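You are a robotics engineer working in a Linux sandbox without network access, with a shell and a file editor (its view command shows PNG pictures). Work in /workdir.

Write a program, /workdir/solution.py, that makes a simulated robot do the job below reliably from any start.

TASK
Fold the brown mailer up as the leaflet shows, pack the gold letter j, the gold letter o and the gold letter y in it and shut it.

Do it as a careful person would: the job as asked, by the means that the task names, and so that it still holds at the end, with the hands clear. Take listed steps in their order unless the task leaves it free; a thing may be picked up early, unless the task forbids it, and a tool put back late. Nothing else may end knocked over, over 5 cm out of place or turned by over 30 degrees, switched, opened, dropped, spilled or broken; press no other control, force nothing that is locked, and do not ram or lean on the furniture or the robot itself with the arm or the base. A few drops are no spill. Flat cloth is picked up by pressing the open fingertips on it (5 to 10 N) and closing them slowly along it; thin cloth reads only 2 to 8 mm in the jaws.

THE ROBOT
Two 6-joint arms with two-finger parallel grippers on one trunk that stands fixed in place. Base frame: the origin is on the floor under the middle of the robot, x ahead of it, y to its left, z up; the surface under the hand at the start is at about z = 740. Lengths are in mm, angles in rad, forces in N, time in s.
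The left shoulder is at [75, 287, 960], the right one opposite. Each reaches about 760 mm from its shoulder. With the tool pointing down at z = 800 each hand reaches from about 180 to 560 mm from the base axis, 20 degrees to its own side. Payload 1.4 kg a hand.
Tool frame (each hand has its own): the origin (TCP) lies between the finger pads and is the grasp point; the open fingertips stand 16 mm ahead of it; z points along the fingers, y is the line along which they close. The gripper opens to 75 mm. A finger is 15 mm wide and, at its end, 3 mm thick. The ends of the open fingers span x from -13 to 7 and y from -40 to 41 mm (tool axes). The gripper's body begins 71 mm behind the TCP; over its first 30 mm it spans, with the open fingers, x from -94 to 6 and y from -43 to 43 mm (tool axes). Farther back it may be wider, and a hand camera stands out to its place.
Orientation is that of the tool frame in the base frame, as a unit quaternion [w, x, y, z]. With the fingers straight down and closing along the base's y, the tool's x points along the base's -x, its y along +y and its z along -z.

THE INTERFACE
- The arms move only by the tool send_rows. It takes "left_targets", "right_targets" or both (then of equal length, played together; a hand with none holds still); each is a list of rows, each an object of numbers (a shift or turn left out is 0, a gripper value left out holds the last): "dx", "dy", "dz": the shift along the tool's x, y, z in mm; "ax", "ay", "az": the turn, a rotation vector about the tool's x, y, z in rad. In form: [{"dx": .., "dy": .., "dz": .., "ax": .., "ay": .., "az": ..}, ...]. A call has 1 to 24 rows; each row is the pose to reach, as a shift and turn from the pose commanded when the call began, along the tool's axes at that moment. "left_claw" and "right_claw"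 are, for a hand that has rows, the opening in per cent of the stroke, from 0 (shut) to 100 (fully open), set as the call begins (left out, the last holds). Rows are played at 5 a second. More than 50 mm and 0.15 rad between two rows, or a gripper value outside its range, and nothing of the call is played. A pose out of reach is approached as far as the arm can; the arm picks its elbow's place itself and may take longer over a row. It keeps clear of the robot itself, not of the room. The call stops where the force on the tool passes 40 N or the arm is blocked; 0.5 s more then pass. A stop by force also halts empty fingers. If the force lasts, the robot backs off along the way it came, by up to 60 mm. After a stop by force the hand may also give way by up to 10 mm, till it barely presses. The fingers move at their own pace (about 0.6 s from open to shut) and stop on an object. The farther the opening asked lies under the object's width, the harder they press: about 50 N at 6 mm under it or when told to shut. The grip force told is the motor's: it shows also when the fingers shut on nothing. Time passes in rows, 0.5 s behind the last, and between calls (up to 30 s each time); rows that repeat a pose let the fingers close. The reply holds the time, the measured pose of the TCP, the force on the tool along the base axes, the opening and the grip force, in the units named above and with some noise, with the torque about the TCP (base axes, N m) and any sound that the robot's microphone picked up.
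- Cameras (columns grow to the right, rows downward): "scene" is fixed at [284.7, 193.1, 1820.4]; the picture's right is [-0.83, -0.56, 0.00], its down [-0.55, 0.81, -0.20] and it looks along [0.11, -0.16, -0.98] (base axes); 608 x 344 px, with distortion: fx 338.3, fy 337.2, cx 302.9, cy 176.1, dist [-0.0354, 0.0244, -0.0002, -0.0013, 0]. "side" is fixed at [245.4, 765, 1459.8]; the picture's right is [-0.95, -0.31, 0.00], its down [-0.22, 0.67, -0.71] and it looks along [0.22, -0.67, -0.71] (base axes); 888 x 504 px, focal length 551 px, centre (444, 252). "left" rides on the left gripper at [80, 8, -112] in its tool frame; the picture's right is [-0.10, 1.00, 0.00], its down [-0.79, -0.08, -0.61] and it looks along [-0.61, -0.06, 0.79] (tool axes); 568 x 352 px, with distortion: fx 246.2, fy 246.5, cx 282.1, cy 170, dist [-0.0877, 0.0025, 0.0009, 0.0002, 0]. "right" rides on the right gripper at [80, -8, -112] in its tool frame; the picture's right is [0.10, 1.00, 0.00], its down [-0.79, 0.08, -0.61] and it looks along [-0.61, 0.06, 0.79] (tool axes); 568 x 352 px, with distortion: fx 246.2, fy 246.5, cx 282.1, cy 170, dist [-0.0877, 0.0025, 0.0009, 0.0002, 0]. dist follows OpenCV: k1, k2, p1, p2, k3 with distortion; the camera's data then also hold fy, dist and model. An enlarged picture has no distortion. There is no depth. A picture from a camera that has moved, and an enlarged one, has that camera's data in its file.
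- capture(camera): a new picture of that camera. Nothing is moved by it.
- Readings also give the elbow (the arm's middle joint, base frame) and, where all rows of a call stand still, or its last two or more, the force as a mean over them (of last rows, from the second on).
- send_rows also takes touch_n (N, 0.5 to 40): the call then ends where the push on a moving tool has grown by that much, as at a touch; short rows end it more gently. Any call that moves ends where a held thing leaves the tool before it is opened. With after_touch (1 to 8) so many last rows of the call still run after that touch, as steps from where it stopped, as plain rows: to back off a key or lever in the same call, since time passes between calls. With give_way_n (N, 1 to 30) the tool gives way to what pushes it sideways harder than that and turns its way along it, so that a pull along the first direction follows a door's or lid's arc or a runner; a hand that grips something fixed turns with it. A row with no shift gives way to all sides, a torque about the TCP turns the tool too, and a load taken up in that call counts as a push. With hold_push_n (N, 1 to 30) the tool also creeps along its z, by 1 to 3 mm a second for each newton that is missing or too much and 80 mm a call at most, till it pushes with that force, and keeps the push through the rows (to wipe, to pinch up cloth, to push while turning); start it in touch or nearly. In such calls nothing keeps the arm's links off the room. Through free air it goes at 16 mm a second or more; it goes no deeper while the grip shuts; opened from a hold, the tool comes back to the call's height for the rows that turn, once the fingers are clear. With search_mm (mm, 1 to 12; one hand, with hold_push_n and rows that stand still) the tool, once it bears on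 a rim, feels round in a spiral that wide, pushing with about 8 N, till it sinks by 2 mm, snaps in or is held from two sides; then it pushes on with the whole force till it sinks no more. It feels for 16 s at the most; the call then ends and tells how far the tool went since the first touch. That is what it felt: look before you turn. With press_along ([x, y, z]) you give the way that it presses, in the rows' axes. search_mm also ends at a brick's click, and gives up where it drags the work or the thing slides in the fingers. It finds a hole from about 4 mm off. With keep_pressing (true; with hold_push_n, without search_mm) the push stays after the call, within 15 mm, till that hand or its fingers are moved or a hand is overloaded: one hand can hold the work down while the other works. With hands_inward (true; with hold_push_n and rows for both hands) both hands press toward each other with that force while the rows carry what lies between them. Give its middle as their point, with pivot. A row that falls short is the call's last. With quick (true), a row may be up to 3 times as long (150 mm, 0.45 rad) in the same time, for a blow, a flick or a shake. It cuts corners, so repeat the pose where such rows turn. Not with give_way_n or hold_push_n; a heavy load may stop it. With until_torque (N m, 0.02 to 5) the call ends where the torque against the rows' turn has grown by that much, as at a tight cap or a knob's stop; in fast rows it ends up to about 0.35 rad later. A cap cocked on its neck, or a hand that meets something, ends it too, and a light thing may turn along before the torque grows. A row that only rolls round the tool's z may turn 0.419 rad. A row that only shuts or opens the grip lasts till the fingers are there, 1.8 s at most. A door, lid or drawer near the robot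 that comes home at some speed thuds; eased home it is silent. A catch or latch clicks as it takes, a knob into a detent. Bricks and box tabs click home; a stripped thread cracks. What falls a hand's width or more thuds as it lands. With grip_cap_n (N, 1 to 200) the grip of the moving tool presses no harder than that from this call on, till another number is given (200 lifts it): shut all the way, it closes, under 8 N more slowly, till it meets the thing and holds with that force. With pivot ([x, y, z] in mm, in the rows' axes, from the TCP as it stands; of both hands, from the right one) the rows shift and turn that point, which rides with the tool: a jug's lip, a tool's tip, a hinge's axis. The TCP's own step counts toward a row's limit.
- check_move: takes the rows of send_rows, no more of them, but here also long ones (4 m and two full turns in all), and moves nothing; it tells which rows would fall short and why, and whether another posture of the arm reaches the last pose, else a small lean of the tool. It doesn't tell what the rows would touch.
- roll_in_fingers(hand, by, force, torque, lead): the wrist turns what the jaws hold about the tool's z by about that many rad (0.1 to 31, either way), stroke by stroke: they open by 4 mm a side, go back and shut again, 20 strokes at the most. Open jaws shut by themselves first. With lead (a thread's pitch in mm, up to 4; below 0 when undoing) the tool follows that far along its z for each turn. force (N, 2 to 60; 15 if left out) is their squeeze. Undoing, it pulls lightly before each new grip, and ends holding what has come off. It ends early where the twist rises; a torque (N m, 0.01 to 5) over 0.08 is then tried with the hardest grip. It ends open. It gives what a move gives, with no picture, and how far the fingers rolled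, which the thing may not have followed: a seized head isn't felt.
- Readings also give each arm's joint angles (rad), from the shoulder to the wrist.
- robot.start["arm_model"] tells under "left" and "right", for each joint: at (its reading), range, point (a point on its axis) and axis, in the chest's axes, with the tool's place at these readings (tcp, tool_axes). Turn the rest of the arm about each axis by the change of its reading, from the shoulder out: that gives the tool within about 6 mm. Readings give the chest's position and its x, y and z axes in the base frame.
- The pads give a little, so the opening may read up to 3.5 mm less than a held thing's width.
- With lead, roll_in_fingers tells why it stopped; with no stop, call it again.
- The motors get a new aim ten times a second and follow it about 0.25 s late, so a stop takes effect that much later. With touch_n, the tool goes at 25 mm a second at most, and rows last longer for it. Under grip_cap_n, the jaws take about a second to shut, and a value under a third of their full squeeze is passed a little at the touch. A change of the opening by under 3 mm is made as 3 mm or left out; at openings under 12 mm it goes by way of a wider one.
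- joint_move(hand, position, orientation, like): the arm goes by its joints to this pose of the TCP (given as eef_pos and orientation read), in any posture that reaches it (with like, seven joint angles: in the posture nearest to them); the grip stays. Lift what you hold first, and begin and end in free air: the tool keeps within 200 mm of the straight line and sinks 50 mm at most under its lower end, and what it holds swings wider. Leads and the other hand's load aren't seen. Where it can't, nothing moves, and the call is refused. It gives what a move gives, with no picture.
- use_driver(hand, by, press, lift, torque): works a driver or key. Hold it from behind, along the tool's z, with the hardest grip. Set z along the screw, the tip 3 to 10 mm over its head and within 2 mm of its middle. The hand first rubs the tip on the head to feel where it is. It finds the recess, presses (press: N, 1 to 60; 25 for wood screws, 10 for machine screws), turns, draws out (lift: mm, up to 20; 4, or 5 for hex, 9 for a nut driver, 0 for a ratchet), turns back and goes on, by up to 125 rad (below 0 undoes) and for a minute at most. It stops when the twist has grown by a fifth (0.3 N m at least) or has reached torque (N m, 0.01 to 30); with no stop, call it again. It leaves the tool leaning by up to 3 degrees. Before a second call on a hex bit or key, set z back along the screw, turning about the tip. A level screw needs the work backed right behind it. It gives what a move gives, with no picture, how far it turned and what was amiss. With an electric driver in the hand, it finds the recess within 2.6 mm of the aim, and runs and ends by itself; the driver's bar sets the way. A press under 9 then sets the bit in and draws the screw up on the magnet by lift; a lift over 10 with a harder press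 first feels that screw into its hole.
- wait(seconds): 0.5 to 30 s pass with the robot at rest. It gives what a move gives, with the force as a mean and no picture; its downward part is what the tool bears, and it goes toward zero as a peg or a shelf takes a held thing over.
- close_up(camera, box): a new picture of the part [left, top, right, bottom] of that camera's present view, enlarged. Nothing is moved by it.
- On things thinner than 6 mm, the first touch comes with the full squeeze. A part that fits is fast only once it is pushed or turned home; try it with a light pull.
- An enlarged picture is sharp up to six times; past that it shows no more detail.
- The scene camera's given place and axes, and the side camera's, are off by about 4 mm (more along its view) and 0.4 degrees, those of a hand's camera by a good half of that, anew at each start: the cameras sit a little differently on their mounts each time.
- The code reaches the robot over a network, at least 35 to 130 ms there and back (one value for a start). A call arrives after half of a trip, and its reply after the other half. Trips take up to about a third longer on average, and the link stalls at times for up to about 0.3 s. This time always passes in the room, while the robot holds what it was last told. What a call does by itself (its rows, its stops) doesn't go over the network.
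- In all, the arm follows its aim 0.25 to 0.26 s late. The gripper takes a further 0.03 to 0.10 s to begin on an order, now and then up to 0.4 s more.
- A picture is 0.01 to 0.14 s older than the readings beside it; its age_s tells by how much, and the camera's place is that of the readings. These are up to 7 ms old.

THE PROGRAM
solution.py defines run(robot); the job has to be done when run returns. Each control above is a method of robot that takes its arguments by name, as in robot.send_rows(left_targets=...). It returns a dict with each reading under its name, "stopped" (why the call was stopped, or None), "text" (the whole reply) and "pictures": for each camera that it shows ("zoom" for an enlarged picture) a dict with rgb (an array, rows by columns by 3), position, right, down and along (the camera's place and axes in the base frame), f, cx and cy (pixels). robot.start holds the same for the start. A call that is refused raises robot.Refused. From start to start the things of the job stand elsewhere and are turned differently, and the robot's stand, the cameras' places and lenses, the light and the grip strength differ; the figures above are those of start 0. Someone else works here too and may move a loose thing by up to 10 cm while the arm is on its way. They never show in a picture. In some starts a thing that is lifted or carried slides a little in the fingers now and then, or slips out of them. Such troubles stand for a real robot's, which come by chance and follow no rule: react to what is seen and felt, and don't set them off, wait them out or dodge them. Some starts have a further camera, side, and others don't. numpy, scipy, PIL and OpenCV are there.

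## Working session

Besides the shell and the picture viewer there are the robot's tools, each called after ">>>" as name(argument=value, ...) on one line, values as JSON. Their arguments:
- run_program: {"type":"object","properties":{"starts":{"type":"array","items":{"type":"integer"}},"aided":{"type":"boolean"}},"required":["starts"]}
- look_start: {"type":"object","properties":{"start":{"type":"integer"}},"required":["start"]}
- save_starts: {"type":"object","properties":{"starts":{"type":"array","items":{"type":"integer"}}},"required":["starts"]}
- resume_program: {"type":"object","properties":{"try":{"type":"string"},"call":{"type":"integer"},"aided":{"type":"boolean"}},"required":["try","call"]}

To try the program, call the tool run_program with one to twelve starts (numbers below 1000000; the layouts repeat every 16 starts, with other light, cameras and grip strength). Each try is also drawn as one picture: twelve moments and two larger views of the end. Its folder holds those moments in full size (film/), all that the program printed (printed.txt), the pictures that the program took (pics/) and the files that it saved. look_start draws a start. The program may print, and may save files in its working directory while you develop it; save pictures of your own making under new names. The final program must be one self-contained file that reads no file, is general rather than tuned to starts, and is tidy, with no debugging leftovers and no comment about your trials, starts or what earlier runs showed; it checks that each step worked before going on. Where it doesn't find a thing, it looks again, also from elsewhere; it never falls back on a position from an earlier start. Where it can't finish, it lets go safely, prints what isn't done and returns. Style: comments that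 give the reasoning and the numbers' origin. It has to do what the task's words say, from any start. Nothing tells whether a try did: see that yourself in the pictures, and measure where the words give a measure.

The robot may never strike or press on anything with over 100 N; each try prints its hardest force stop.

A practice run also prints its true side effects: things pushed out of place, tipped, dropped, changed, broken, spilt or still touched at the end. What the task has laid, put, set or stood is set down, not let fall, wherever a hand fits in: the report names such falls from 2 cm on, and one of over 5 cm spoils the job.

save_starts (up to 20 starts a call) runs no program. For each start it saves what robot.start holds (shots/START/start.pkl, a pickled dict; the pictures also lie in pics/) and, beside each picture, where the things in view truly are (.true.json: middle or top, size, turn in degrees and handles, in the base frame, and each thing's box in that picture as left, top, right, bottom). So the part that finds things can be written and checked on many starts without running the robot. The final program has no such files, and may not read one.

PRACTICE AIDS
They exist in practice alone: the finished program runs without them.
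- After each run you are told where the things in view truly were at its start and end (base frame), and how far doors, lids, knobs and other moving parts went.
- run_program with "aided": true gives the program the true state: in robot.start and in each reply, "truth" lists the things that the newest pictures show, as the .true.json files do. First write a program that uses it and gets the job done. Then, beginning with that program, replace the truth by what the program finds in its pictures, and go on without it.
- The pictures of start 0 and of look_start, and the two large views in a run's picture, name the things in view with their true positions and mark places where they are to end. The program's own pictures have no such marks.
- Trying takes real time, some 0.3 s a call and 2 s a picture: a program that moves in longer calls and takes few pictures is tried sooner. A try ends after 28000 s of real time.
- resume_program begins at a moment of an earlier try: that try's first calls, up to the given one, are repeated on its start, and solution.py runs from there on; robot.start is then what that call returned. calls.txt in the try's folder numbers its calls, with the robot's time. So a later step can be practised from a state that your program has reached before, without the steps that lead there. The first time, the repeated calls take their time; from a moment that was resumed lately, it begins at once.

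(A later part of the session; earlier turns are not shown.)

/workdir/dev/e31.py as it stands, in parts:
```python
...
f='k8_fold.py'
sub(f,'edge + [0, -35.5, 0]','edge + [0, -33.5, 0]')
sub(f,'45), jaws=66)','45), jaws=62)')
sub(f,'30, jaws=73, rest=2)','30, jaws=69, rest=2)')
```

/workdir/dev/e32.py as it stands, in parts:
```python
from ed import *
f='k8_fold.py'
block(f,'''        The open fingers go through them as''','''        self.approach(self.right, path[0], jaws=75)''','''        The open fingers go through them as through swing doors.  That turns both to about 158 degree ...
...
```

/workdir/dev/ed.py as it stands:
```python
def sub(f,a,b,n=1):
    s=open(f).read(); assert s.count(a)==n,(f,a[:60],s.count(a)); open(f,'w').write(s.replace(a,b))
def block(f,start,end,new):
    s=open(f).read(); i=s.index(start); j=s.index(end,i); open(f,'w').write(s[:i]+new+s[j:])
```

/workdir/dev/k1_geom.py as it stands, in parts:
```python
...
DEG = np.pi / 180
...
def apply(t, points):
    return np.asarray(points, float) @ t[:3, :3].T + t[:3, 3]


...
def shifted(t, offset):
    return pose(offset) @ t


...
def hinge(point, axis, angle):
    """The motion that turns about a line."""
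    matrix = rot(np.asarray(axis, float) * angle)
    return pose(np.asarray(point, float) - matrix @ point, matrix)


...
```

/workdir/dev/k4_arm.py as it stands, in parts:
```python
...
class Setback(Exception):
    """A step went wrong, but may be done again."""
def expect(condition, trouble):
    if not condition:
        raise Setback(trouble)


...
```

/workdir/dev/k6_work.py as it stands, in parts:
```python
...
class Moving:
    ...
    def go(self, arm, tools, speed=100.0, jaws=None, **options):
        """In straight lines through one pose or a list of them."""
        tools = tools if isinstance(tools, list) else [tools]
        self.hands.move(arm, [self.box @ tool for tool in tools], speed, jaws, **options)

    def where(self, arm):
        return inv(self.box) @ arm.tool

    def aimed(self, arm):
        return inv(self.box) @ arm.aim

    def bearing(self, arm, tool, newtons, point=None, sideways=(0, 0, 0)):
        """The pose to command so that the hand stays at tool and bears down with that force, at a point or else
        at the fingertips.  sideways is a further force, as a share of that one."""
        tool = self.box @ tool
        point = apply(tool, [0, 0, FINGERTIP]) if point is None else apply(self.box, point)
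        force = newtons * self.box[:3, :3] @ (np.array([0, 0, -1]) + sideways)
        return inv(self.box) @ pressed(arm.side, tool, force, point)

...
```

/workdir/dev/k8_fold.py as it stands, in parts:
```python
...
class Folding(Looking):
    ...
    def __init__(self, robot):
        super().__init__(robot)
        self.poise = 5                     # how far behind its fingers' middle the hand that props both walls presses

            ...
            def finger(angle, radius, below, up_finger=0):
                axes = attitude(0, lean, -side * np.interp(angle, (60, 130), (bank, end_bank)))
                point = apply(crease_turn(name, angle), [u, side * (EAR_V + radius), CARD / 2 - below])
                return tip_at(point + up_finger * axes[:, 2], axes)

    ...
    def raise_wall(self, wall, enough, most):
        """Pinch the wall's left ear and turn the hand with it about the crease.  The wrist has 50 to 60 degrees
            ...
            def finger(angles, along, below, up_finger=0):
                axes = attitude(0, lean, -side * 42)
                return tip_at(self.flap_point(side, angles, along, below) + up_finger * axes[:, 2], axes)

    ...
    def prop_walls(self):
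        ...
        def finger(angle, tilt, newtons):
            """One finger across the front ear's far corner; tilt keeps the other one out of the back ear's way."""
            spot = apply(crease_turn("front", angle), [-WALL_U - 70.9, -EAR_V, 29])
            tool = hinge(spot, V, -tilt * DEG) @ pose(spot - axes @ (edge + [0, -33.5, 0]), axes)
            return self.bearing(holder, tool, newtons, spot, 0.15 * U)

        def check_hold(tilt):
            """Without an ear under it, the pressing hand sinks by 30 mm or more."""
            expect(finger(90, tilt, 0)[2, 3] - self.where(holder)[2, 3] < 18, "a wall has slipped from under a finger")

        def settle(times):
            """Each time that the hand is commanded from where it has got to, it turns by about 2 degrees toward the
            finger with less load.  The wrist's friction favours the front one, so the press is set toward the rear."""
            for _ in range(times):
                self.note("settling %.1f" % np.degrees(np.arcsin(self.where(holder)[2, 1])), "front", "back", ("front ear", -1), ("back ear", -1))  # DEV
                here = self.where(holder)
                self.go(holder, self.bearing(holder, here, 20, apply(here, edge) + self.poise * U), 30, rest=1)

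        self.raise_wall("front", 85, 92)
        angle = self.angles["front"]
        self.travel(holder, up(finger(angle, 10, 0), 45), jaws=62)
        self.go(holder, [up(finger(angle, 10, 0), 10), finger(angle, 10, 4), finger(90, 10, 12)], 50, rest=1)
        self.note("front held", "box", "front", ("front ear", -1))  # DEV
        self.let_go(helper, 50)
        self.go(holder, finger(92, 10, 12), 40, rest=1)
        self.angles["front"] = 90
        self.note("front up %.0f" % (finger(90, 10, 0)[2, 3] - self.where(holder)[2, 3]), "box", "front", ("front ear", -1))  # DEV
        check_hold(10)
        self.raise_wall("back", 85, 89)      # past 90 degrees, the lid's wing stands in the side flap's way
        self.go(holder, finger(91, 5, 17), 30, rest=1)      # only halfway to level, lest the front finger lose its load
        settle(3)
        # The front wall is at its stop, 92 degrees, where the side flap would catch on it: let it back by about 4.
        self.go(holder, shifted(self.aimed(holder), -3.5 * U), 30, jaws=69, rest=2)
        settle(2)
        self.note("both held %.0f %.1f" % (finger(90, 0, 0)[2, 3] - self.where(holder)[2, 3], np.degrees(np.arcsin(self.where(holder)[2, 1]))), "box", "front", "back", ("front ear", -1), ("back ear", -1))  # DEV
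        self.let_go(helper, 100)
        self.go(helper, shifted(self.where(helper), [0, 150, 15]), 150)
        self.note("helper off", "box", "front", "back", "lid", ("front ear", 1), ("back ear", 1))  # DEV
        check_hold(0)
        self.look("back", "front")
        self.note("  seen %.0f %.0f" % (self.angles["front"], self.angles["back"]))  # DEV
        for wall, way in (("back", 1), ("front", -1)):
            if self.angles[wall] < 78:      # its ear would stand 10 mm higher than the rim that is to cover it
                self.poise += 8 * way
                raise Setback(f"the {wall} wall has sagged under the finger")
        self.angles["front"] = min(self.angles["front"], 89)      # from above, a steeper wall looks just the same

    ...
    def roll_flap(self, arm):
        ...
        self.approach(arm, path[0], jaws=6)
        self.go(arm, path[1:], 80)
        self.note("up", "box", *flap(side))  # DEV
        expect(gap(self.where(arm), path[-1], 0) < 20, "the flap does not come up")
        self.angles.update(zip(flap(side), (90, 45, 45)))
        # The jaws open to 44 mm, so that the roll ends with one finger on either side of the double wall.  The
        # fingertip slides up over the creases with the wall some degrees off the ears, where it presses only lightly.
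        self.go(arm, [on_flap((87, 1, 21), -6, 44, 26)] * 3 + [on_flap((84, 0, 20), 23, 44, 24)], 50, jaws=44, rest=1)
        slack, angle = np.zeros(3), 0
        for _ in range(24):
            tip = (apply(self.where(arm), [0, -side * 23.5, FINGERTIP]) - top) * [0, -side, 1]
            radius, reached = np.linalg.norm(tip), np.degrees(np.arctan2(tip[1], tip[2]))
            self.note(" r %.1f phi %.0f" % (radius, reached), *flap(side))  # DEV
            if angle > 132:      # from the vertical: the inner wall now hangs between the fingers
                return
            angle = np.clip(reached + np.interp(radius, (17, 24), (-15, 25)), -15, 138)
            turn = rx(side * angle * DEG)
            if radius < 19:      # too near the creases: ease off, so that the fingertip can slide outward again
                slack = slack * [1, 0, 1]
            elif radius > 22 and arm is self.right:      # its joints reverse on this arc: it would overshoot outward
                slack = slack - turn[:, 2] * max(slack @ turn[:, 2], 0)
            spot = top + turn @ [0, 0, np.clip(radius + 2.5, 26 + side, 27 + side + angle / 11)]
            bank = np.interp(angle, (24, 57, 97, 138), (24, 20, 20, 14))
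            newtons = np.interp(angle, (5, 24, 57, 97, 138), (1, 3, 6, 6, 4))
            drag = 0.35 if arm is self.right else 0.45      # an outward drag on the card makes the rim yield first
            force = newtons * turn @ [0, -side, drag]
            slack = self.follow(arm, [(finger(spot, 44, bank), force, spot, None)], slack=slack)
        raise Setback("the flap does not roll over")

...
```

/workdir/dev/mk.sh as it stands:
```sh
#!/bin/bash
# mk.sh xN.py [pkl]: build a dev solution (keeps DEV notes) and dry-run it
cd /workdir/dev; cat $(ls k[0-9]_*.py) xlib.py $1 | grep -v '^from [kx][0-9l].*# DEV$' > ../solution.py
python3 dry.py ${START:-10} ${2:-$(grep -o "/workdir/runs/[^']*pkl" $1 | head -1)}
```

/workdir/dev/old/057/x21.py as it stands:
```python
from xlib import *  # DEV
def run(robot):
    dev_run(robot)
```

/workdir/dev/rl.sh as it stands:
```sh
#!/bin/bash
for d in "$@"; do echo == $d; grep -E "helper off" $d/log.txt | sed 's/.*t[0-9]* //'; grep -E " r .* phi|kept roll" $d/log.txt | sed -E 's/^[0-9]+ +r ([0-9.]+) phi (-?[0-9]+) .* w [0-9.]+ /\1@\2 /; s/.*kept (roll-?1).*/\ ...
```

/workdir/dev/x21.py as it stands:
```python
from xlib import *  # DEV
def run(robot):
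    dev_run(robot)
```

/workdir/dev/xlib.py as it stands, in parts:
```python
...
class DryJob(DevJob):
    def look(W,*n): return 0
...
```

```bash
cd /workdir; for d in runs/078_*; do echo "== $(basename $d) strokes L $(sed -n '1,/kept build_left/p' $d/log.txt | grep -c 'seat b0 N12') R $(sed -n '/kept build_left/,$p' $d/log.txt | grep -c 'seat b0 N12')"; grep -E "ears (bent|before|in|after)" $d/log.txt | sed -E 's/^[0-9]+ +ears //; s/ r \[.*w [0-9.]+//; s/\. +/ /g' | tr '\n' ';'; echo; dev/rl.sh $d | grep "@" | sed -E 's/ ?[LR]o=[0-9]+//g; s/[LR]t=/t/g; s/[LR]i=/i/g'; done
```

```text
== 078_start200 strokes L 1 R 1
before box[385 169 23.] t0 F=87 Rbe=84 Rfe=87;in box[384 171 23.] t0 Rbe=161 Rfe=157 Ro=18 B=87 F=87;after box[384 170 23.] t0 F=87 Rbe=90 Rfe=90 Ro=18;
26.8@-17 t0 i19;29.3@10 t1 i19;30.0@34 t13 i36;33.9@62 t32 i41;35.9@89 t63 i40;35.0@122 t97 i40;36.5@135 t98 i50;roll1
23.2@-26 t1 i18;24.2@-5 t1 i19;30.6@23 t4 i24;31.0@47 t14 i41;30.8@73 t42 i44;34.4@111 t87 i40;31.7@133 t98 i47;roll-1
== 078_start204 strokes L 1 R 1
bent Rbe=89 Rfe=64 Ro=13;before box[384 168 22.] t0 F=86 Rfe=65 Rbe=89;in box[383 171 23.] t0 Rbe=158 Rfe=153 Ro=15 B=87 F=86;after box[383 171 23.] t0 F=86 Rfe=90 Rbe=89 Ro=15;
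27.9@-14 t0 i19;31.1@12 t1 i19;35.5@38 t13 i38;34.7@64 t31 i44;34.1@96 t67 i44;33.6@126 t93 i45;36.2@139 t96 i55;roll1
25.1@-26 i17 t1;24.6@-5 i18 t1;32.6@27 t5 i24;33.9@56 t18 i43;32.9@84 t45 i49;31.5@123 t87 i48;30.9@134 t91 i51;roll-1
== 078_start206 strokes L 1 R 2
before box[383 169 21.] t0 F=86 Rfe=86 Rbe=80;in box[383 171 22.] t0 Rbe=157 Rfe=156 Ro=19 B=86 F=86;after box[383 170 22.] t0 F=86 Rfe=89 Rbe=86;
25.7@-17 t-0 i19;29.3@11 t1 i19;29.2@33 t14 i36;30.9@60 t33 i39;35.2@87 t65 i39;34.9@116 t96 i38;36.2@134 t97 i53;roll1
23.4@-24 i18 t1;25.3@-4 i18 t1;33.5@29 i24 t5;34.5@58 t17 i44;33.5@83 t29 i63;30.4@126 t27 i112;30.8@141 t24 i123;roll-1
== 078_start225 strokes L 2 R 5
bent Rbe=77 Rfe=60 Ro=11;before box[382 168 22.] t0 F=86 Rbe=77 Rfe=60;in box[382 170 22.] t0 Rbe=155 Rfe=157 Ro=14 B=86 F=86;after box[382 170 22.] t0 F=86 Rfe=90 Rbe=86 Ro=14;
26.7@-16 t0 i19;29.2@12 t1 i19;32.5@35 t12 i36;34.6@62 t27 i43;35.4@91 t61 i44;35.0@122 t93 i43;36.6@135 t98 i52;roll1
23.9@-22 i19 t1;25.6@0 i19 t1;34.5@32 t5 i27;35.5@61 t21 i46;32.0@87 t26 i78;31.6@126 t21 i121;32.7@145 t21 i134;roll-1
== 078_start228 strokes L 1 R 1
bent Rbe=87 Rfe=73 Ro=14;before box[384 167 23.] t0 F=88 Rbe=87 Rfe=73;in box[384 169 23.] t0 Rbe=158 Rfe=157 Ro=15 B=88 F=88;after box[383 169 23.] t0 F=88 Rfe=90 Rbe=89 Ro=15;
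26.9@-15 t0 i19;29.6@12 t1 i19;31.6@35 t12 i36;34.0@62 t32 i42;35.9@89 t63 i41;35.5@121 t96 i40;36.8@135 t98 i53;roll1
22.6@-26 i18 t1;23.0@-12 i19 t1;25.9@10 i20 t1;32.1@40 t9 i32;32.9@66 t27 i45;33.1@97 t62 i46;30.4@125 t94 i44;30.6@136 t98 i48;roll-1
== 078_start230 strokes L 2 R 1
bent Rbe=82 Rfe=64 Ro=13;before box[386 169 23.] t0 F=86 Rfe=64 Rbe=82;in box[385 170 23.] t0 Rbe=158 Rfe=158 Ro=14 B=87 F=86;after box[385 170 23.] t0 F=86 Rfe=90 Rbe=90 Ro=14;
24.9@-17 t0 i19;27.4@9 t1 i19;31.7@35 t11 i34;33.7@63 t32 i41;33.4@90 t64 i42;33.9@119 t96 i40;36.5@133 t98 i51;roll1
22.6@-27 t1 i19;23.4@-13 t1 i19;28.9@14 i20 t2;31.5@42 t11 i35;31.6@67 t33 i44;33.1@101 t74 i42;31.4@129 t98 i44;32.6@134 t98 i48;roll-1
== 078_start231 strokes L 2 R 1
bent Rbe=72 Rfe=62 Ro=12;before box[385 170 22.] t0 F=86 Rfe=63 Rbe=72;in box[385 171 23.] t0 Rbe=157 Rfe=156 Ro=15 B=86 F=86;after box[385 171 22.] t0 F=86 Rfe=89 Rbe=89 Ro=15;
27.4@-16 t1 i19;30.1@11 t1 i19;33.4@38 t11 i36;33.3@64 t30 i44;34.8@90 t60 i43;35.9@122 t92 i44;37.3@137 t98 i51;roll1
23.4@-23 i19 t2;23.4@-2 i19 t2;31.1@28 t4 i22;33.2@56 t17 i42;33.4@82 t45 i45;31.5@119 t89 i43;31.0@137 t98 i47;roll-1
== 078_start232 strokes L 2 R 1
bent Rbe=79 Rfe=70 Ro=14;before box[383 166 22.] t0 F=88 Rbe=79 Rfe=70;in box[383 168 22.] t0 Rbe=158 Rfe=157 Ro=15 B=87 F=88;after box[383 167 22.] t0 Rfe=90 Rbe=87 F=87 Ro=15;
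25.0@-16 t0 i18;27.8@11 t1 i18;28.9@35 t14 i35;30.9@62 t33 i39;35.0@89 t66 i38;35.3@120 t98 i38;36.5@135 t98 i52;roll1
22.8@-26 i17 t1;23.4@-12 t1 i18;28.5@14 i19 t2;31.1@41 t10 i33;32.3@68 t34 i43;34.2@102 t77 i41;32.3@128 t98 i44;32.7@131 t98 i47;roll-1
== 078_start242 strokes L 1 R 3
before box[385 170 22.] t0 F=86 Rfe=88 Rbe=87;in box[384 171 22.] t0 Rbe=156 Rfe=155 Ro=18 B=86 F=86;after box[384 171 22.] t0 F=86 Rfe=89 Rbe=88;
27.3@-15 t0 i19;30.4@14 t1 i19;31.2@39 t12 i36;31.1@65 t33 i41;31.5@93 t66 i40;32.5@122 t96 i40;35.2@134 t97 i50;roll1
23.9@-26 i18 t1;24.1@-2 i18 t1;33.7@29 i25 t5;35.1@58 t17 i44;32.4@86 t20 i76;28.4@124 t17 i119;29.6@139 t16 i131;roll-1
== 078_start249 strokes L 1 R 1
before box[383 170 22.] t0 F=86 Rfe=90 Rbe=89;in box[382 172 23.] t0 Rbe=154 Rfe=156 Ro=17 B=87 F=86;after box[382 171 23.] t0 F=86 Rfe=90 Rbe=89;
28.1@-16 t0 i20;30.9@10 t1 i20;35.0@36 t11 i37;34.4@63 t28 i46;33.7@90 t60 i46;34.4@121 t90 i45;36.4@137 t98 i53;roll1
22.8@-26 i18 t1;23.3@-11 i18 t1;27.7@15 i19 t2;30.9@42 t11 i35;31.7@69 t34 i44;31.7@102 t73 i42;30.8@130 t98 i43;31.9@132 t98 i44;roll-1
== 078_start251 strokes L 2 R 2
bent Rbe=78 Rfe=61 Ro=12;before box[384 168 22.] t0 F=86 Rfe=61 Rbe=78;in box[383 169 22.] t0 Rbe=157 Rfe=156 Ro=14 B=86 F=87;after box[383 169 22.] t0 F=86 Rfe=90 Rbe=90 Ro=14;
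26.3@-17 t0 i19;27.5@10 t1 i19;28.9@33 t13 i36;33.9@60 t29 i41;33.8@87 t61 i41;34.5@117 t92 i40;36.1@134 t95 i54;roll1
23.5@-22 i20 t2;23.7@-1 t2 i20;33.6@29 i23 t4;35.1@58 t17 i44;33.2@84 t28 i69;31.9@127 t24 i119;32.9@145 t23 i132;roll-1
== 078_start255 strokes L 2 R 1
bent Rbe=78 Rfe=66 Ro=13;before box[384 167 22.] t0 F=87 Rfe=66 Rbe=78 B=88;in box[383 169 22.] t0 Rbe=157 Rfe=159 Ro=14 B=88 F=87;after box[383 169 22.] t0 F=87 Rfe=90 Rbe=88 Ro=15;
26.3@-19 t0 i18;27.9@5 t1 i18;33.3@32 t9 i31;33.1@59 t26 i42;34.2@86 t58 i41;33.6@117 t92 i40;34.9@135 t98 i50;roll1
22.9@-23 i20 t2;24.3@-5 i20 t2;32.8@29 i24 t4;34.8@56 t15 i43;35.1@83 t39 i51;30.6@122 t82 i51;30.0@138 t91 i54;roll-1
```

```bash
cd /workdir/dev; cat > e33.py <<'EOF'
from ed import *
f='k8_fold.py'
sub(f,"self.poise = 5                     #","self.poise = 3                     #")
sub(f,'edge + [0, -33.5, 0]','edge + [0, -35.5, 0]')
sub(f,'45), jaws=62)','45), jaws=66)')
block(f,'''        def settle(times):''','''        self.raise_wall("front", 85, 92)''','')
block(f,'''        self.go(holder, finger(91, 5, 17), 30, rest=1)''','''        self.note("both held''','''        # The front finger must not lose its load, so the hand is only tilted halfway to level.  It then settles on both
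        # ears by force: each time that it is commanded from where it has got to, it turns by about 2 degrees.
        # It is kept from creeping forward meanwhile, or the rear finger would slide off its ear's corner.
        self.go(holder, finger(91, 5, 17), 30, rest=1)
        along = apply(self.where(holder), edge)[0]
        for _ in range(4):
            self.note("settling %.1f" % np.degrees(np.arcsin(self.where(holder)[2, 1])), "front", "back", ("front ear", -1), ("back ear", -1))  # DEV
            here = shifted(self.where(holder), (along - apply(self.where(holder), edge)[0]) * U)
            self.go(holder, self.bearing(holder, here, 20, apply(here, edge) + self.poise * U), 30, rest=1)
        # The front wall is at its stop, 92 degrees, where the side flap would catch on it: the jaws let it back by 4.
        # That raises its ear by 2 mm, and the hand is turned to match.
        aim = shifted(self.aimed(holder), -3.5 * U)
        self.go(holder, hinge(apply(aim, edge), V, 1.7 * DEG) @ aim, 30, jaws=73, rest=2)
''')
block(f,'''        check_hold(0)
        self.look("back", "front")''','''        self.angles["front"] = min(''','''        if slipped(0):
            self.poise -= 4
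            raise Setback("a wall has slipped from under the fingers")
        self.look("back", "front")
        self.note("  seen %.0f %.0f" % (self.angles["front"], self.angles["back"]))  # DEV
        for wall, way in (("back", 1), ("front", -1)):
            if self.angles[wall] < 78:      # its ear would stand 10 mm higher than the rim that is to cover it
                self.poise += 6 * way
                raise Setback(f"the {wall} wall has sagged under its finger")
''')
block(f,'''        def check_hold(tilt):''','''        self.raise_wall("front", 85, 92)''','''        def slipped(tilt):
            """Without an ear under it, the pressing hand sinks by 30 mm or more."""
            return finger(90, tilt, 0)[2, 3] - self.where(holder)[2, 3] > 18

''')
sub(f,'''        check_hold(10)
''','''        expect(not slipped(10), "the front wall has slipped from under the finger")
''')
sub(f,'''        slack, angle = np.zeros(3), 0
''','''        # An outward drag on the card makes the rim yield first.  The right arm's joints reverse on this arc, and it
        # tends to overshoot outward: it gets less drag, shorter first steps and no outward correction.
        drag, first_stride = (0.35, 17) if arm is self.right else (0.45, 25)
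        slack, angle = np.zeros(3), 0
''')
sub(f,'''            angle = np.clip(reached + np.interp(radius, (17, 24), (-15, 25)), -15, 138)
''','''            stride = min(np.interp(radius, (17, 24), (-15, 25)), np.interp(reached, (-10, 12), (first_stride, 25)))
            angle = np.clip(reached + stride, -15, 138)
''')
sub(f,"arm is self.right:      # its joints reverse on this arc: it would overshoot outward","arm is self.right:")
sub(f,'''            drag = 0.35 if arm is self.right else 0.45      # an outward drag on the card makes the rim yield first
''','')
EOF
python3 e33.py; sed -n '/def prop_walls/,/def swing_ears_in/p' k8_fold.py | grep -v "# DEV"; ./mk.sh x21.py 2>&1 | grep -v tight | tail -4; cat final.sh; ./final.sh
```

```text
    def prop_walls(self):
        """The left hand raises front and back in turn, and the right hand takes each over: its fingers' slanted
        edges lie level across the top edges of the two right ears and press them down, which holds the walls up.
        It takes 12 N to keep the front's spring from sliding the mailer away under them, and 20 N for both."""
        holder, helper = self.right, self.left
        axes = attitude(-90, -38)          # the slanted edges are level
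        edge = np.array([-27, 0, -1])      # their middle, in tool axes

        def finger(angle, tilt, newtons):
            """One finger across the front ear's far corner; tilt keeps the other one out of the back ear's way."""
            spot = apply(crease_turn("front", angle), [-WALL_U - 70.9, -EAR_V, 29])
            tool = hinge(spot, V, -tilt * DEG) @ pose(spot - axes @ (edge + [0, -35.5, 0]), axes)
            return self.bearing(holder, tool, newtons, spot, 0.15 * U)

        def slipped(tilt):
            """Without an ear under it, the pressing hand sinks by 30 mm or more."""
            return finger(90, tilt, 0)[2, 3] - self.where(holder)[2, 3] > 18

        self.raise_wall("front", 85, 92)
        angle = self.angles["front"]
        self.travel(holder, up(finger(angle, 10, 0), 45), jaws=66)
        self.go(holder, [up(finger(angle, 10, 0), 10), finger(angle, 10, 4), finger(90, 10, 12)], 50, rest=1)
        self.let_go(helper, 50)
        self.go(holder, finger(92, 10, 12), 40, rest=1)
        self.angles["front"] = 90
        expect(not slipped(10), "the front wall has slipped from under the finger")
        self.raise_wall("back", 85, 89)      # past 90 degrees, the lid's wing stands in the side flap's way
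        # The front finger must not lose its load, so the hand is only tilted halfway to level.  It then settles on both
        # ears by force: each time that it is commanded from where it has got to, it turns by about 2 degrees.
        # It is kept from creeping forward meanwhile, or the rear finger would slide off its ear's corner.
        self.go(holder, finger(91, 5, 17), 30, rest=1)
        along = apply(self.where(holder), edge)[0]
        for _ in range(4):
            here = shifted(self.where(holder), (along - apply(self.where(holder), edge)[0]) * U)
            self.go(holder, self.bearing(holder, here, 20, apply(here, edge) + self.poise * U), 30, rest=1)
        # The front wall is at its stop, 92 degrees, where the side flap would catch on it: the jaws let it back by 4.
        # That raises its ear by 2 mm, and the hand is turned to match.
        aim = shifted(self.aimed(holder), -3.5 * U)
        self.go(holder, hinge(apply(aim, edge), V, 1.7 * DEG) @ aim, 30, jaws=73, rest=2)
        self.let_go(helper, 100)
        self.go(helper, shifted(self.where(helper), [0, 150, 15]), 150)
        if slipped(0):
            self.poise -= 4
            raise Setback("a wall has slipped from under the fingers")
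        self.look("back", "front")
        for wall, way in (("back", 1), ("front", -1)):
            if self.angles[wall] < 78:      # its ear would stand 10 mm higher than the rim that is to cover it
                self.poise += 6 * way
                raise Setback(f"the {wall} wall has sagged under its finger")
        self.angles["front"] = min(self.angles["front"], 89)      # from above, a steeper wall looks just the same

    def swing_ears_in(self):
Setback in raising front and back and locking the left wall: a wall has slipped from under the fingers.
Setback in raising front and back and locking the left wall: a wall has slipped from under the fingers.
Setback in raising front and back and locking the left wall: a wall has slipped from under the fingers.
STOPPED 364 build_left_wall Unfinished('raising front and back and locking the left wall did not work in five attempts')
#!/bin/bash
cd /workdir/dev && python3 build.py $(ls k[1-9]_*.py) && python3 - <<'PY'
import ast, re, collections
src = open('/workdir/solution.py').read()
tree = ast.parse(src)
print(len(src.split("\n")), "lines", len(src), "chars")
for i, l in enumerate(src.split("\n"), 1):
    if len(l) > 120 or l != l.rstrip(): print("long", i, len(l))
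    if re.search(r"\b(DEV|note|trial|trials|start \d|run \d|earlier|debug|open\(|pickle|truth)\b", l): print("word", i, l.strip()[:110])
if "\n\n\n\n" in src: print("3 blank lines")
uses = collections.Counter(n.id for n in ast.walk(tree) if isinstance(n, ast.Name) and isinstance(n.ctx, ast.Load))
uses += collections.Counter(n.attr for n in ast.walk(tree) if isinstance(n, ast.Attribute) and isinstance(n.ctx, ast.Load))
for n in ast.walk(tree):
    if isinstance(n, (ast.FunctionDef, ast.ClassDef)) and not uses[n.name] and n.name not in ("run", "__init__"): print("unused def", n.name)
    if isinstance(n, ast.Name) and isinstance(n.ctx, ast.Store) and not uses[n.id] and n.id != "_": print("unused name", n.id, n.lineno)
    if isinstance(n, ast.Attribute) and isinstance(n.ctx, ast.Store) and not uses[n.attr]: print("unused attr", n.attr, n.lineno)
    if isinstance(n, ast.FunctionDef):
        loads = {m.id for m in ast.walk(n) if isinstance(m, ast.Name) and isinstance(m.ctx, ast.Load)}
        for a in n.args.args:
            if a.arg not in loads and a.arg != "self": print("unused arg", n.name, a.arg)
        for m in ast.walk(n):
            if isinstance(m, ast.Name) and isinstance(m.ctx, ast.Store) and m.id not in loads and m.id != "_": print("unused local", n.name, m.id)
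PY
2196 lines 118011 chars
```

```bash
cd /workdir/dev; CARD=1 ./mk.sh x21.py 2>&1 | grep -v tight | tail -4; ./final.sh; head -40 ../solution.py
```

```text
dry ok, calls 447
left 7 [1.2 1.3 1.8 1.1 1.1 2.3]
right 7 [0.9 1.1 1.8 1.2 1.1 1.8]
DONE 447 447
2196 lines 118011 chars
"""Folds the brown mailer up, packs the gold letters j, o and y in it and shuts it.

The card springs back: a crease bent to an angle a comes to rest at about 0.6 (a - 15 degrees).  Two hands cannot
hold two walls, four ears and a side flap at once, so the ears and flaps are creased beforehand on the table.
Then the box goes up as the leaflet shows: front and back with their ears in, each side flap up and over the ears
till its tabs click, the letters in, the lid's wings and tuck folded, the lid shut.

The arms' readings are some degrees off, more than 3 mm card allows.  So each arm is first fitted to what its
camera sees of the flat blank, and all paths are laid out in the frame of the mailer, which the scene camera
follows.  Every step ends with a check, and is repeated if that fails.

Lengths are in mm and forces in N.  Angles of creases and of the hand's attitude are in degrees, all others in rad.
"""

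import collections
import contextlib
import itertools
import re

import cv2
import numpy as np
from scipy.ndimage import map_coordinates
from scipy.optimize import least_squares
from scipy.spatial import cKDTree
from scipy.spatial.transform import Rotation

TABLE = 740.0          # the stated height of the table top
DEG = np.pi / 180


# --------------------------------------------------------------------------
# Geometry.  Poses are 4 x 4 matrices.
# --------------------------------------------------------------------------

def rot(vector):
    """The matrix of a rotation vector."""
    angle = float(np.linalg.norm(vector))
    if angle < 1e-12:
        return np.eye(3)
    x, y, z = np.asarray(vector, float) / angle
```

```bash
cd /workdir/dev; mkdir -p old/079; cp k[1-9]_*.py ../solution.py old/079/
```

```text
(no output)
```

>>> run_program(starts=[233,234,235,236,237,238,239,240,241,243,244,246])

```text
start 233: the program ran to its end; ended at 1148 s after 570 calls; force stops 2, the hardest at 40 N; side effects: none; picture: runs/079_start233/film.png
truly, at the start (base frame, mm): brown mailer middle [282.0, 52.0, 741.0], turned -106.0 degrees; gold letter j middle [532.0, -318.0, 757.0], turned -100.0 degrees; brown mailer inside top [285.0, 51.0, 743.0], turned -106.0 degrees; gold letter o middle [445.0, -302.0, 757.0], turned -100.0 degrees; gold letter y middle [359.0, -287.0, 757.0], turned -100.0 degrees; brown mailer right outer wall middle [244.0, -79.0, 741.0], turned to 0.0 degrees (shut 90.0, open 0.0); brown mailer back wall middle [377.0, 24.0, 741.0], turned to -0.0 degrees (shut 90.0, open 0.0); brown mailer front wall middle [187.0, 79.0, 741.0], turned to 0.0 degrees (shut 90.0, open 0.0); brown mailer right back ear middle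 [341.0, -93.0, 741.0], turned to 0.0 degrees (shut 90.0, open 0.0); brown mailer right front ear middle [154.0, -39.0, 741.0], turned to -0.0 degrees (shut 90.0, open 0.0); brown mailer right wall top middle [232.0, -118.0, 741.0], turned to 0.0 degrees (shut 90.0, open 0.0); brown mailer right inner wall middle [221.0, -157.0, 741.0], turned to 0.0 degrees (shut 90.0, open 0.0); order board middle [445.0, -302.0, 744.0], turned -100.0 degrees; brown mailer left outer wall middle [320.0, 182.0, 741.0], turned to 0.0 degrees (shut 90.0, open 0.0); brown mailer left back ear middle [410.0, 142.0, 741.0], turned to 0.0 degrees (shut 90.0, open 0.0); brown mailer lid middle [470.0, -3.0, 741.0], turned to -0.0 degrees (shut 90.0, open 0.0)
truly, at the end (base frame, mm): brown mailer middle [379.0, 157.0, 741.0], turned -89.0 degrees; gold letter j middle [368.0, 112.0, 751.0], turned 1.0 degrees; brown mailer inside top [383.0, 157.0, 743.0], turned -89.0 degrees; brown mailer left wall top middle [378.0, 252.0, 817.0], turned to 86.3 degrees (shut 90.0, open 0.0); brown mailer left front ear middle [344.0, 252.0, 778.0], turned to 89.6 degrees (shut 90.0, open 0.0); brown mailer left outer wall middle [378.0, 255.0, 779.0], turned to 89.7 degrees (shut 90.0, open 0.0); brown mailer left inner wall middle [378.0, 248.0, 780.0], turned to 93.2 degrees (shut 90.0, open 0.0); brown mailer left lid wing middle [380.0, 242.0, 786.0], turned to 93.0 degrees (shut 90.0, open 0.0); order board middle [446.0, -302.0, 744.0], turned -100.0 degrees; brown mailer left back ear middle [412.0, 252.0, 777.0], turned to 89.6 degrees (shut 90.0, open 0.0)
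truly, parts that move: brown mailer right outer wall turns from 90 (shut) to 0 (open) degrees: 0 at the start, -0.1 to 90.4 on the way, 89.7 at the end; brown mailer back wall turns from 90 (shut) to 0 (open) degrees: -0 at the start, -0.2 to 91 on the way, 91 at the end; brown mailer front wall turns from 90 (shut) to 0 (open) degrees: 0 at the start, 0 to 92.2 on the way, 89.3 at the end; brown mailer right back ear turns from 90 (shut) to 0 (open) degrees: 0 at the start, 0 to 169 on the way, 89.6 at the end; brown mailer right front ear turns from 90 (shut) to 0 (open) degrees: -0 at the start, -0 to 172 on the way, 89.6 at the end; brown mailer right wall top turns from 90 (shut) to 0 (open) degrees: 0 at the start, -1.2 to 98 on the way, 93.1 at the end; brown mailer right inner wall turns from 90 (shut) to 0 (open) degrees: 0 at the start, 0 to 109.5 on the way, 86.3 at the end; brown mailer left outer wall turns from 90 (shut) to 0 (open) degrees: 0 at the start, -0.1 to 91.7 on the way, 89.7 at the end
The mailer is folded up, holds the three letters and is shut.

start 234: the program ran to its end; ended at 1234 s after 626 calls; force stops 0; side effects: none; picture: runs/079_start234/film.png
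truly, at the start (base frame, mm): brown mailer middle [358.0, 60.0, 741.0], turned -82.0 degrees; gold letter j middle [638.0, -323.0, 757.0], turned -109.0 degrees; brown mailer inside top [362.0, 60.0, 743.0], turned -82.0 degrees; gold letter o middle [554.0, -295.0, 757.0], turned -109.0 degrees; gold letter y middle [471.0, -267.0, 757.0], turned -109.0 degrees; brown mailer front wall middle [260.0, 46.0, 741.0], turned to 0.0 degrees (shut 90.0, open 0.0); brown mailer right front ear middle [278.0, -75.0, 741.0], turned to 0.0 degrees (shut 90.0, open 0.0); brown mailer left front ear middle [245.0, 168.0, 741.0], turned to -0.0 degrees (shut 90.0, open 0.0); brown mailer right outer wall middle [376.0, -75.0, 741.0], turned to 0.0 degrees (shut 90.0, open 0.0); brown mailer left outer wall middle [340.0, 194.0, 741.0], turned to 0.0 degrees (shut 90.0, open 0.0); brown mailer right wall top middle [382.0, -116.0, 741.0], turned to 0.0 degrees (shut 90.0, open 0.0); brown mailer back wall middle [456.0, 73.0, 741.0], turned to -0.0 degrees (shut 90.0, open 0.0); brown mailer left wall top middle [335.0, 235.0, 741.0], turned to 0.0 degrees (shut 90.0, open 0.0); brown mailer right back ear middle [471.0, -49.0, 741.0], turned to 0.0 degrees (shut 90.0, open 0.0); brown mailer right inner wall middle [387.0, -156.0, 741.0], turned to 0.0 degrees (shut 90.0, open 0.0); brown mailer left back ear middle [439.0, 194.0, 741.0], turned to 0.0 degrees (shut 90.0, open 0.0)
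truly, at the end (base frame, mm): brown mailer middle [371.0, 144.0, 741.0], turned -89.0 degrees; gold letter j middle [359.0, 99.0, 751.0], turned 1.0 degrees; brown mailer inside top [375.0, 144.0, 743.0], turned -89.0 degrees; gold letter o middle [366.0, 192.0, 751.0], turned -90.0 degrees; gold letter y middle [398.0, 148.0, 751.0], turned -89.0 degrees; brown mailer left wall top middle [370.0, 239.0, 816.0], turned to 91.6 degrees (shut 90.0, open 0.0); brown mailer left front ear middle [336.0, 238.0, 778.0], turned to 89.6 degrees (shut 90.0, open 0.0); brown mailer left outer wall middle [370.0, 242.0, 779.0], turned to 89.6 degrees (shut 90.0, open 0.0); brown mailer left inner wall middle [370.0, 235.0, 779.0], turned to 87.9 degrees (shut 90.0, open 0.0); brown mailer left lid wing middle [372.0, 230.0, 786.0], turned to 92.4 degrees (shut 90.0, open 0.0); brown mailer left back ear middle [403.0, 239.0, 777.0], turned to 89.6 degrees (shut 90.0, open 0.0)
truly, parts that move: brown mailer front wall turns from 90 (shut) to 0 (open) degrees: 0 at the start, 0 to 92.2 on the way, 89.3 at the end; brown mailer right front ear turns from 90 (shut) to 0 (open) degrees: 0 at the start, 0 to 172 on the way, 89.6 at the end; brown mailer left front ear turns from 90 (shut) to 0 (open) degrees: -0 at the start, -0 to 172 on the way, 89.6 at the end; brown mailer right outer wall turns from 90 (shut) to 0 (open) degrees: 0 at the start, -0.1 to 90.4 on the way, 89.7 at the end; brown mailer left outer wall turns from 90 (shut) to 0 (open) degrees: 0 at the start, -0.1 to 92.7 on the way, 89.6 at the end; brown mailer right wall top turns from 90 (shut) to 0 (open) degrees: 0 at the start, -0.6 to 98 on the way, 92.8 at the end; brown mailer back wall turns from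 90 (shut) to 0 (open) degrees: -0 at the start, -0.2 to 91 on the way, 91 at the end; brown mailer left wall top turns from 90 (shut) to 0 (open) degrees: 0 at the start, -0.8 to 97.9 on the way, 91.6 at the end
Setback in packing the letters: the letter y is not in the fingers.
The mailer is folded up, holds the three letters and is shut.

start 235: the program ran to its end; ended at 1150 s after 590 calls; force stops 3, the hardest at 40 N; side effects: none; picture: runs/079_start235/film.png
truly, at the start (base frame, mm): brown mailer middle [342.0, 130.0, 741.0], turned -72.0 degrees; gold letter j middle [621.0, -192.0, 757.0], turned -88.0 degrees; brown mailer inside top [345.0, 132.0, 743.0], turned -72.0 degrees; gold letter o middle [533.0, -194.0, 757.0], turned -88.0 degrees; gold letter y middle [445.0, -197.0, 757.0], turned -88.0 degrees; brown mailer front wall middle [248.0, 100.0, 741.0], turned to 0.0 degrees (shut 90.0, open 0.0); brown mailer right front ear middle [286.0, -16.0, 741.0], turned to -0.0 degrees (shut 90.0, open 0.0); brown mailer left front ear middle [211.0, 217.0, 741.0], turned to -0.0 degrees (shut 90.0, open 0.0); brown mailer right outer wall middle [383.0, 1.0, 741.0], turned to 0.0 degrees (shut 90.0, open 0.0); brown mailer left outer wall middle [300.0, 260.0, 741.0], turned to 0.0 degrees (shut 90.0, open 0.0); brown mailer right wall top middle [396.0, -38.0, 741.0], turned to 0.0 degrees (shut 90.0, open 0.0); brown mailer back wall middle [436.0, 161.0, 741.0], turned to -0.0 degrees (shut 90.0, open 0.0); brown mailer right back ear middle [472.0, 43.0, 741.0], turned to 0.0 degrees (shut 90.0, open 0.0); brown mailer right inner wall middle [408.0, -76.0, 741.0], turned to 0.0 degrees (shut 90.0, open 0.0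); brown mailer left wall top middle [288.0, 299.0, 741.0], turned to 0.0 degrees (shut 90.0, open 0.0); brown mailer left back ear middle [397.0, 277.0, 741.0], turned to 0.0 degrees (shut 90.0, open 0.0)
truly, at the end (base frame, mm): brown mailer middle [373.0, 138.0, 741.0], turned -91.0 degrees; gold letter j middle [357.0, 92.0, 751.0], turned 1.0 degrees; brown mailer inside top [377.0, 138.0, 743.0], turned -91.0 degrees; gold letter o middle [370.0, 188.0, 751.0], turned -91.0 degrees; gold letter y middle [401.0, 142.0, 751.0], turned -91.0 degrees; brown mailer left wall top middle [375.0, 233.0, 816.0], turned to 91.2 degrees (shut 90.0, open 0.0); brown mailer left front ear middle [341.0, 234.0, 778.0], turned to 89.6 degrees (shut 90.0, open 0.0); brown mailer left outer wall middle [375.0, 236.0, 779.0], turned to 89.6 degrees (shut 90.0, open 0.0); brown mailer left inner wall middle [375.0, 229.0, 779.0], turned to 88.3 degrees (shut 90.0, open 0.0); brown mailer left lid wing middle [377.0, 224.0, 786.0], turned to 91.8 degrees (shut 90.0, open 0.0); brown mailer left back ear middle [408.0, 232.0, 777.0], turned to 89.6 degrees (shut 90.0, open 0.0)
truly, parts that move: brown mailer front wall turns from 90 (shut) to 0 (open) degrees: 0 at the start, -0.1 to 92.2 on the way, 89.3 at the end; brown mailer right front ear turns from 90 (shut) to 0 (open) degrees: -0 at the start, -0 to 172 on the way, 89.6 at the end; brown mailer left front ear turns from 90 (shut) to 0 (open) degrees: -0 at the start, -0 to 172 on the way, 89.6 at the end; brown mailer right outer wall turns from 90 (shut) to 0 (open) degrees: 0 at the start, -0.1 to 90.4 on the way, 89.7 at the end; brown mailer left outer wall turns from 90 (shut) to 0 (open) degrees: 0 at the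 start, -0.1 to 92.3 on the way, 89.6 at the end; brown mailer right wall top turns from 90 (shut) to 0 (open) degrees: 0 at the start, -1.3 to 98 on the way, 93.7 at the end; brown mailer back wall turns from 90 (shut) to 0 (open) degrees: -0 at the start, -0.1 to 91 on the way, 91 at the end; brown mailer right back ear turns from 90 (shut) to 0 (open) degrees: 0 at the start, 0 to 171.7 on the way, 89.6 at the end
The mailer is folded up, holds the three letters and is shut.

start 236: the program ran to its end; ended at 1230 s after 629 calls; force stops 1, the hardest at 40 N; side effects: none; picture: runs/079_start236/film.png
truly, at the start (base frame, mm): brown mailer middle [412.0, 170.0, 741.0], turned -68.0 degrees; gold letter j middle [550.0, -147.0, 757.0], turned -92.0 degrees; brown mailer inside top [416.0, 172.0, 743.0], turned -68.0 degrees; gold letter o middle [462.0, -143.0, 757.0], turned -92.0 degrees; gold letter y middle [374.0, -140.0, 757.0], turned -92.0 degrees; brown mailer front wall middle [321.0, 132.0, 741.0], turned to 0.0 degrees (shut 90.0, open 0.0); brown mailer right front ear middle [369.0, 19.0, 741.0], turned to -0.0 degrees (shut 90.0, open 0.0); brown mailer left front ear middle [275.0, 246.0, 741.0], turned to -0.0 degrees (shut 90.0, open 0.0); brown mailer right outer wall middle [464.0, 44.0, 741.0], turned to 0.0 degrees (shut 90.0, open 0.0); brown mailer left outer wall middle [360.0, 296.0, 741.0], turned to 0.0 degrees (shut 90.0, open 0.0); brown mailer right wall top middle [480.0, 7.0, 741.0], turned to 0.0 degrees (shut 90.0, open 0.0); brown mailer back wall middle [504.0, 208.0, 741.0], turned to -0.0 degrees (shut 90.0, open 0.0); brown mailer left wall top middle [345.0, 333.0, 741.0], turned to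 0.0 degrees (shut 90.0, open 0.0); brown mailer right back ear middle [549.0, 94.0, 741.0], turned to 0.0 degrees (shut 90.0, open 0.0); brown mailer right inner wall middle [495.0, -31.0, 741.0], turned to 0.0 degrees (shut 90.0, open 0.0); brown mailer left back ear middle [456.0, 321.0, 741.0], turned to 0.0 degrees (shut 90.0, open 0.0)
truly, at the end (base frame, mm): brown mailer middle [365.0, 143.0, 741.0], turned -92.0 degrees; gold letter j middle [351.0, 95.0, 751.0], turned -1.0 degrees; brown mailer inside top [369.0, 142.0, 743.0], turned -92.0 degrees; gold letter o middle [359.0, 195.0, 751.0], turned -107.0 degrees; gold letter y middle [377.0, 146.0, 751.0], turned -93.0 degrees; brown mailer left wall top middle [367.0, 238.0, 816.0], turned to 90.7 degrees (shut 90.0, open 0.0); brown mailer left front ear middle [333.0, 239.0, 778.0], turned to 89.6 degrees (shut 90.0, open 0.0); brown mailer left outer wall middle [367.0, 241.0, 779.0], turned to 89.6 degrees (shut 90.0, open 0.0); brown mailer left inner wall middle [367.0, 234.0, 779.0], turned to 88.8 degrees (shut 90.0, open 0.0); brown mailer left lid wing middle [368.0, 229.0, 786.0], turned to 91.5 degrees (shut 90.0, open 0.0); brown mailer left back ear middle [400.0, 237.0, 777.0], turned to 89.6 degrees (shut 90.0, open 0.0)
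truly, parts that move: brown mailer front wall turns from 90 (shut) to 0 (open) degrees: 0 at the start, -0.2 to 92.2 on the way, 89.3 at the end; brown mailer right front ear turns from 90 (shut) to 0 (open) degrees: -0 at the start, -0 to 171.5 on the way, 89.6 at the end; brown mailer left front ear turns from 90 (shut) to 0 (open) degrees: -0 at the start, -0 to 172 on the way, 89.6 at the end; brown mailer right outer wall turns from 90 (shut) to 0 (open) degrees: 0 at the start, -0.1 to 90.4 on the way, 89.7 at the end; brown mailer left outer wall turns from 90 (shut) to 0 (open) degrees: 0 at the start, -0.1 to 91.3 on the way, 89.6 at the end; brown mailer right wall top turns from 90 (shut) to 0 (open) degrees: 0 at the start, -1.2 to 98 on the way, 93.3 at the end; brown mailer back wall turns from 90 (shut) to 0 (open) degrees: -0 at the start, -0.2 to 91 on the way, 91 at the end; brown mailer left wall top turns from 90 (shut) to 0 (open) degrees: 0 at the start, -1 to 98.1 on the way, 90.7 at the end
The mailer is folded up, holds the three letters and is shut.

start 237: the program ran to its end; ended at 1121 s after 590 calls; force stops 2, the hardest at 40 N; side effects: none; picture: runs/079_start237/film.png
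truly, at the start (base frame, mm): brown mailer middle [376.0, 173.0, 741.0], turned -105.0 degrees; gold letter j middle [461.0, -167.0, 757.0], turned 72.0 degrees; brown mailer inside top [379.0, 172.0, 743.0], turned -105.0 degrees; gold letter o middle [544.0, -194.0, 757.0], turned 72.0 degrees; gold letter y middle [628.0, -222.0, 757.0], turned 72.0 degrees; brown mailer right outer wall middle [341.0, 42.0, 741.0], turned to 0.0 degrees (shut 90.0, open 0.0); brown mailer right front ear middle [250.0, 80.0, 741.0], turned to -0.0 degrees (shut 90.0, open 0.0); brown mailer front wall middle [280.0, 198.0, 741.0], turned to 0.0 degrees (shut 90.0, open 0.0); brown mailer right wall top middle [330.0, 2.0, 741.0], turned to 0.0 degrees (shut 90.0, open 0.0); brown mailer right inner wall middle [320.0, -37.0, 741.0], turned to 0.0 degrees (shut 90.0, open 0.0); brown mailer right back ear middle [438.0, 29.0, 741.0], turned to 0.0 degrees (shut 90.0, open 0.0); brown mailer back wall middle [471.0, 148.0, 741.0], turned to -0.0 degrees (shut 90.0, open 0.0); brown mailer left front ear middle [313.0, 317.0, 741.0], turned to -0.0 degrees (shut 90.0, open 0.0); brown mailer left outer wall middle [410.0, 304.0, 741.0], turned to 0.0 degrees (shut 90.0, open 0.0); brown mailer right lid wing middle [536.0, 11.0, 741.0], turned to 0.0 degrees (shut 90.0, open 0.0); brown mailer left back ear middle [501.0, 266.0, 741.0], turned to 0.0 degrees (shut 90.0, open 0.0)
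truly, at the end (base frame, mm): brown mailer middle [372.0, 140.0, 741.0], turned -91.0 degrees; gold letter j middle [381.0, 96.0, 751.0], turned 89.0 degrees; brown mailer inside top [376.0, 140.0, 743.0], turned -91.0 degrees; gold letter o middle [367.0, 192.0, 751.0], turned 89.0 degrees; gold letter y middle [384.0, 148.0, 751.0], turned 91.0 degrees; brown mailer left wall top middle [374.0, 235.0, 817.0], turned to 89.8 degrees (shut 90.0, open 0.0); brown mailer left front ear middle [339.0, 236.0, 778.0], turned to 89.6 degrees (shut 90.0, open 0.0); brown mailer left outer wall middle [374.0, 239.0, 779.0], turned to 89.6 degrees (shut 90.0, open 0.0); brown mailer left inner wall middle [373.0, 231.0, 780.0], turned to 89.7 degrees (shut 90.0, open 0.0); brown mailer left lid wing middle [375.0, 226.0, 786.0], turned to 92.6 degrees (shut 90.0, open 0.0); brown mailer left back ear middle [407.0, 235.0, 777.0], turned to 89.6 degrees (shut 90.0, open 0.0)
truly, parts that move: brown mailer right outer wall turns from 90 (shut) to 0 (open) degrees: 0 at the start, -0.1 to 90.4 on the way, 89.7 at the end; brown mailer right front ear turns from 90 (shut) to 0 (open) degrees: -0 at the start, -0 to 172 on the way, 89.6 at the end; brown mailer front wall turns from 90 (shut) to 0 (open) degrees: 0 at the start, 0 to 92.2 on the way, 89.3 at the end; brown mailer right wall top turns from 90 (shut) to 0 (open) degrees: 0 at the start, -2.7 to 98.1 on the way, 93.5 at the end; brown mailer right inner wall turns from 90 (shut) to 0 (open) degrees: 0 at the start, 0 to 110.3 on the way, 86 at the end; brown mailer right back ear turns from 90 (shut) to 0 (open) degrees: 0 at the start, 0 to 172 on the way, 89.6 at the end; brown mailer back wall turns from 90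 (shut) to 0 (open) degrees: -0 at the start, -0.1 to 91 on the way, 91 at the end; brown mailer left front ear turns from 90 (shut) to 0 (open) degrees: -0 at the start, -0 to 172 on the way, 89.6 at the end
The mailer is folded up, holds the three letters and is shut.

start 238: the program ran to its end; ended at 1210 s after 623 calls; force stops 1, the hardest at 40 N; side effects: none; picture: runs/079_start238/film.png
truly, at the start (base frame, mm): brown mailer middle [394.0, 278.0, 741.0], turned -77.0 degrees; gold letter j middle [557.0, -138.0, 757.0], turned 165.0 degrees; brown mailer inside top [398.0, 278.0, 743.0], turned -77.0 degrees; gold letter o middle [580.0, -53.0, 757.0], turned 165.0 degrees; gold letter y middle [602.0, 32.0, 757.0], turned 165.0 degrees; brown mailer front wall middle [297.0, 256.0, 741.0], turned to 0.0 degrees (shut 90.0, open 0.0); brown mailer right front ear middle [325.0, 136.0, 741.0], turned to -0.0 degrees (shut 90.0, open 0.0); brown mailer right outer wall middle [424.0, 145.0, 741.0], turned to 0.0 degrees (shut 90.0, open 0.0); brown mailer left front ear middle [271.0, 376.0, 741.0], turned to -0.0 degrees (shut 90.0, open 0.0); brown mailer right wall top middle [433.0, 105.0, 741.0], turned to 0.0 degrees (shut 90.0, open 0.0); brown mailer back wall middle [490.0, 299.0, 741.0], turned to -0.0 degrees (shut 90.0, open 0.0); brown mailer left outer wall middle [364.0, 410.0, 741.0], turned to 0.0 degrees (shut 90.0, open 0.0); brown mailer right back ear middle [516.0, 179.0, 741.0], turned to 0.0 degrees (shut 90.0, open 0.0); brown mailer right inner wall middle [441.0, 66.0, 741.0], turned to 0.0 degrees (shut 90.0, open 0.0); brown mailer left wall top middle [355.0, 450.0, 741.0], turned to 0.0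 degrees (shut 90.0, open 0.0); brown mailer left back ear middle [462.0, 419.0, 741.0], turned to 0.0 degrees (shut 90.0, open 0.0)
truly, at the end (base frame, mm): brown mailer middle [368.0, 148.0, 741.0], turned -90.0 degrees; gold letter j middle [394.0, 149.0, 751.0], turned 180.0 degrees; brown mailer inside top [372.0, 148.0, 743.0], turned -90.0 degrees; gold letter o middle [354.0, 197.0, 751.0], turned 112.0 degrees; gold letter y middle [359.0, 96.0, 751.0], turned 89.0 degrees; brown mailer left wall top middle [367.0, 243.0, 817.0], turned to 87.7 degrees (shut 90.0, open 0.0); brown mailer left front ear middle [333.0, 243.0, 778.0], turned to 89.6 degrees (shut 90.0, open 0.0); brown mailer left outer wall middle [367.0, 246.0, 779.0], turned to 89.6 degrees (shut 90.0, open 0.0); brown mailer left inner wall middle [367.0, 239.0, 780.0], turned to 91.8 degrees (shut 90.0, open 0.0); brown mailer left lid wing middle [369.0, 233.0, 786.0], turned to 93.0 degrees (shut 90.0, open 0.0); brown mailer left back ear middle [400.0, 243.0, 777.0], turned to 89.6 degrees (shut 90.0, open 0.0)
truly, parts that move: brown mailer front wall turns from 90 (shut) to 0 (open) degrees: 0 at the start, 0 to 92.2 on the way, 89.3 at the end; brown mailer right front ear turns from 90 (shut) to 0 (open) degrees: -0 at the start, -0 to 171.8 on the way, 89.6 at the end; brown mailer right outer wall turns from 90 (shut) to 0 (open) degrees: 0 at the start, -0.1 to 90.4 on the way, 89.7 at the end; brown mailer left front ear turns from 90 (shut) to 0 (open) degrees: -0 at the start, -0 to 172 on the way, 89.6 at the end; brown mailer right wall top turns from 90 (shut) to 0 (open) degrees: 0 at the start, -0.9 to 97.9 on the way, 93.2 at the end; brown mailer back wall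 turns from 90 (shut) to 0 (open) degrees: -0 at the start, -0.1 to 91 on the way, 91 at the end; brown mailer left outer wall turns from 90 (shut) to 0 (open) degrees: 0 at the start, -0.1 to 90.7 on the way, 89.6 at the end; brown mailer right back ear turns from 90 (shut) to 0 (open) degrees: 0 at the start, 0 to 158.7 on the way, 89.6 at the end
The mailer is folded up, holds the three letters and is shut.

start 239: the program ran to its end; ended at 1203 s after 621 calls; force stops 0; side effects: none; picture: runs/079_start239/film.png
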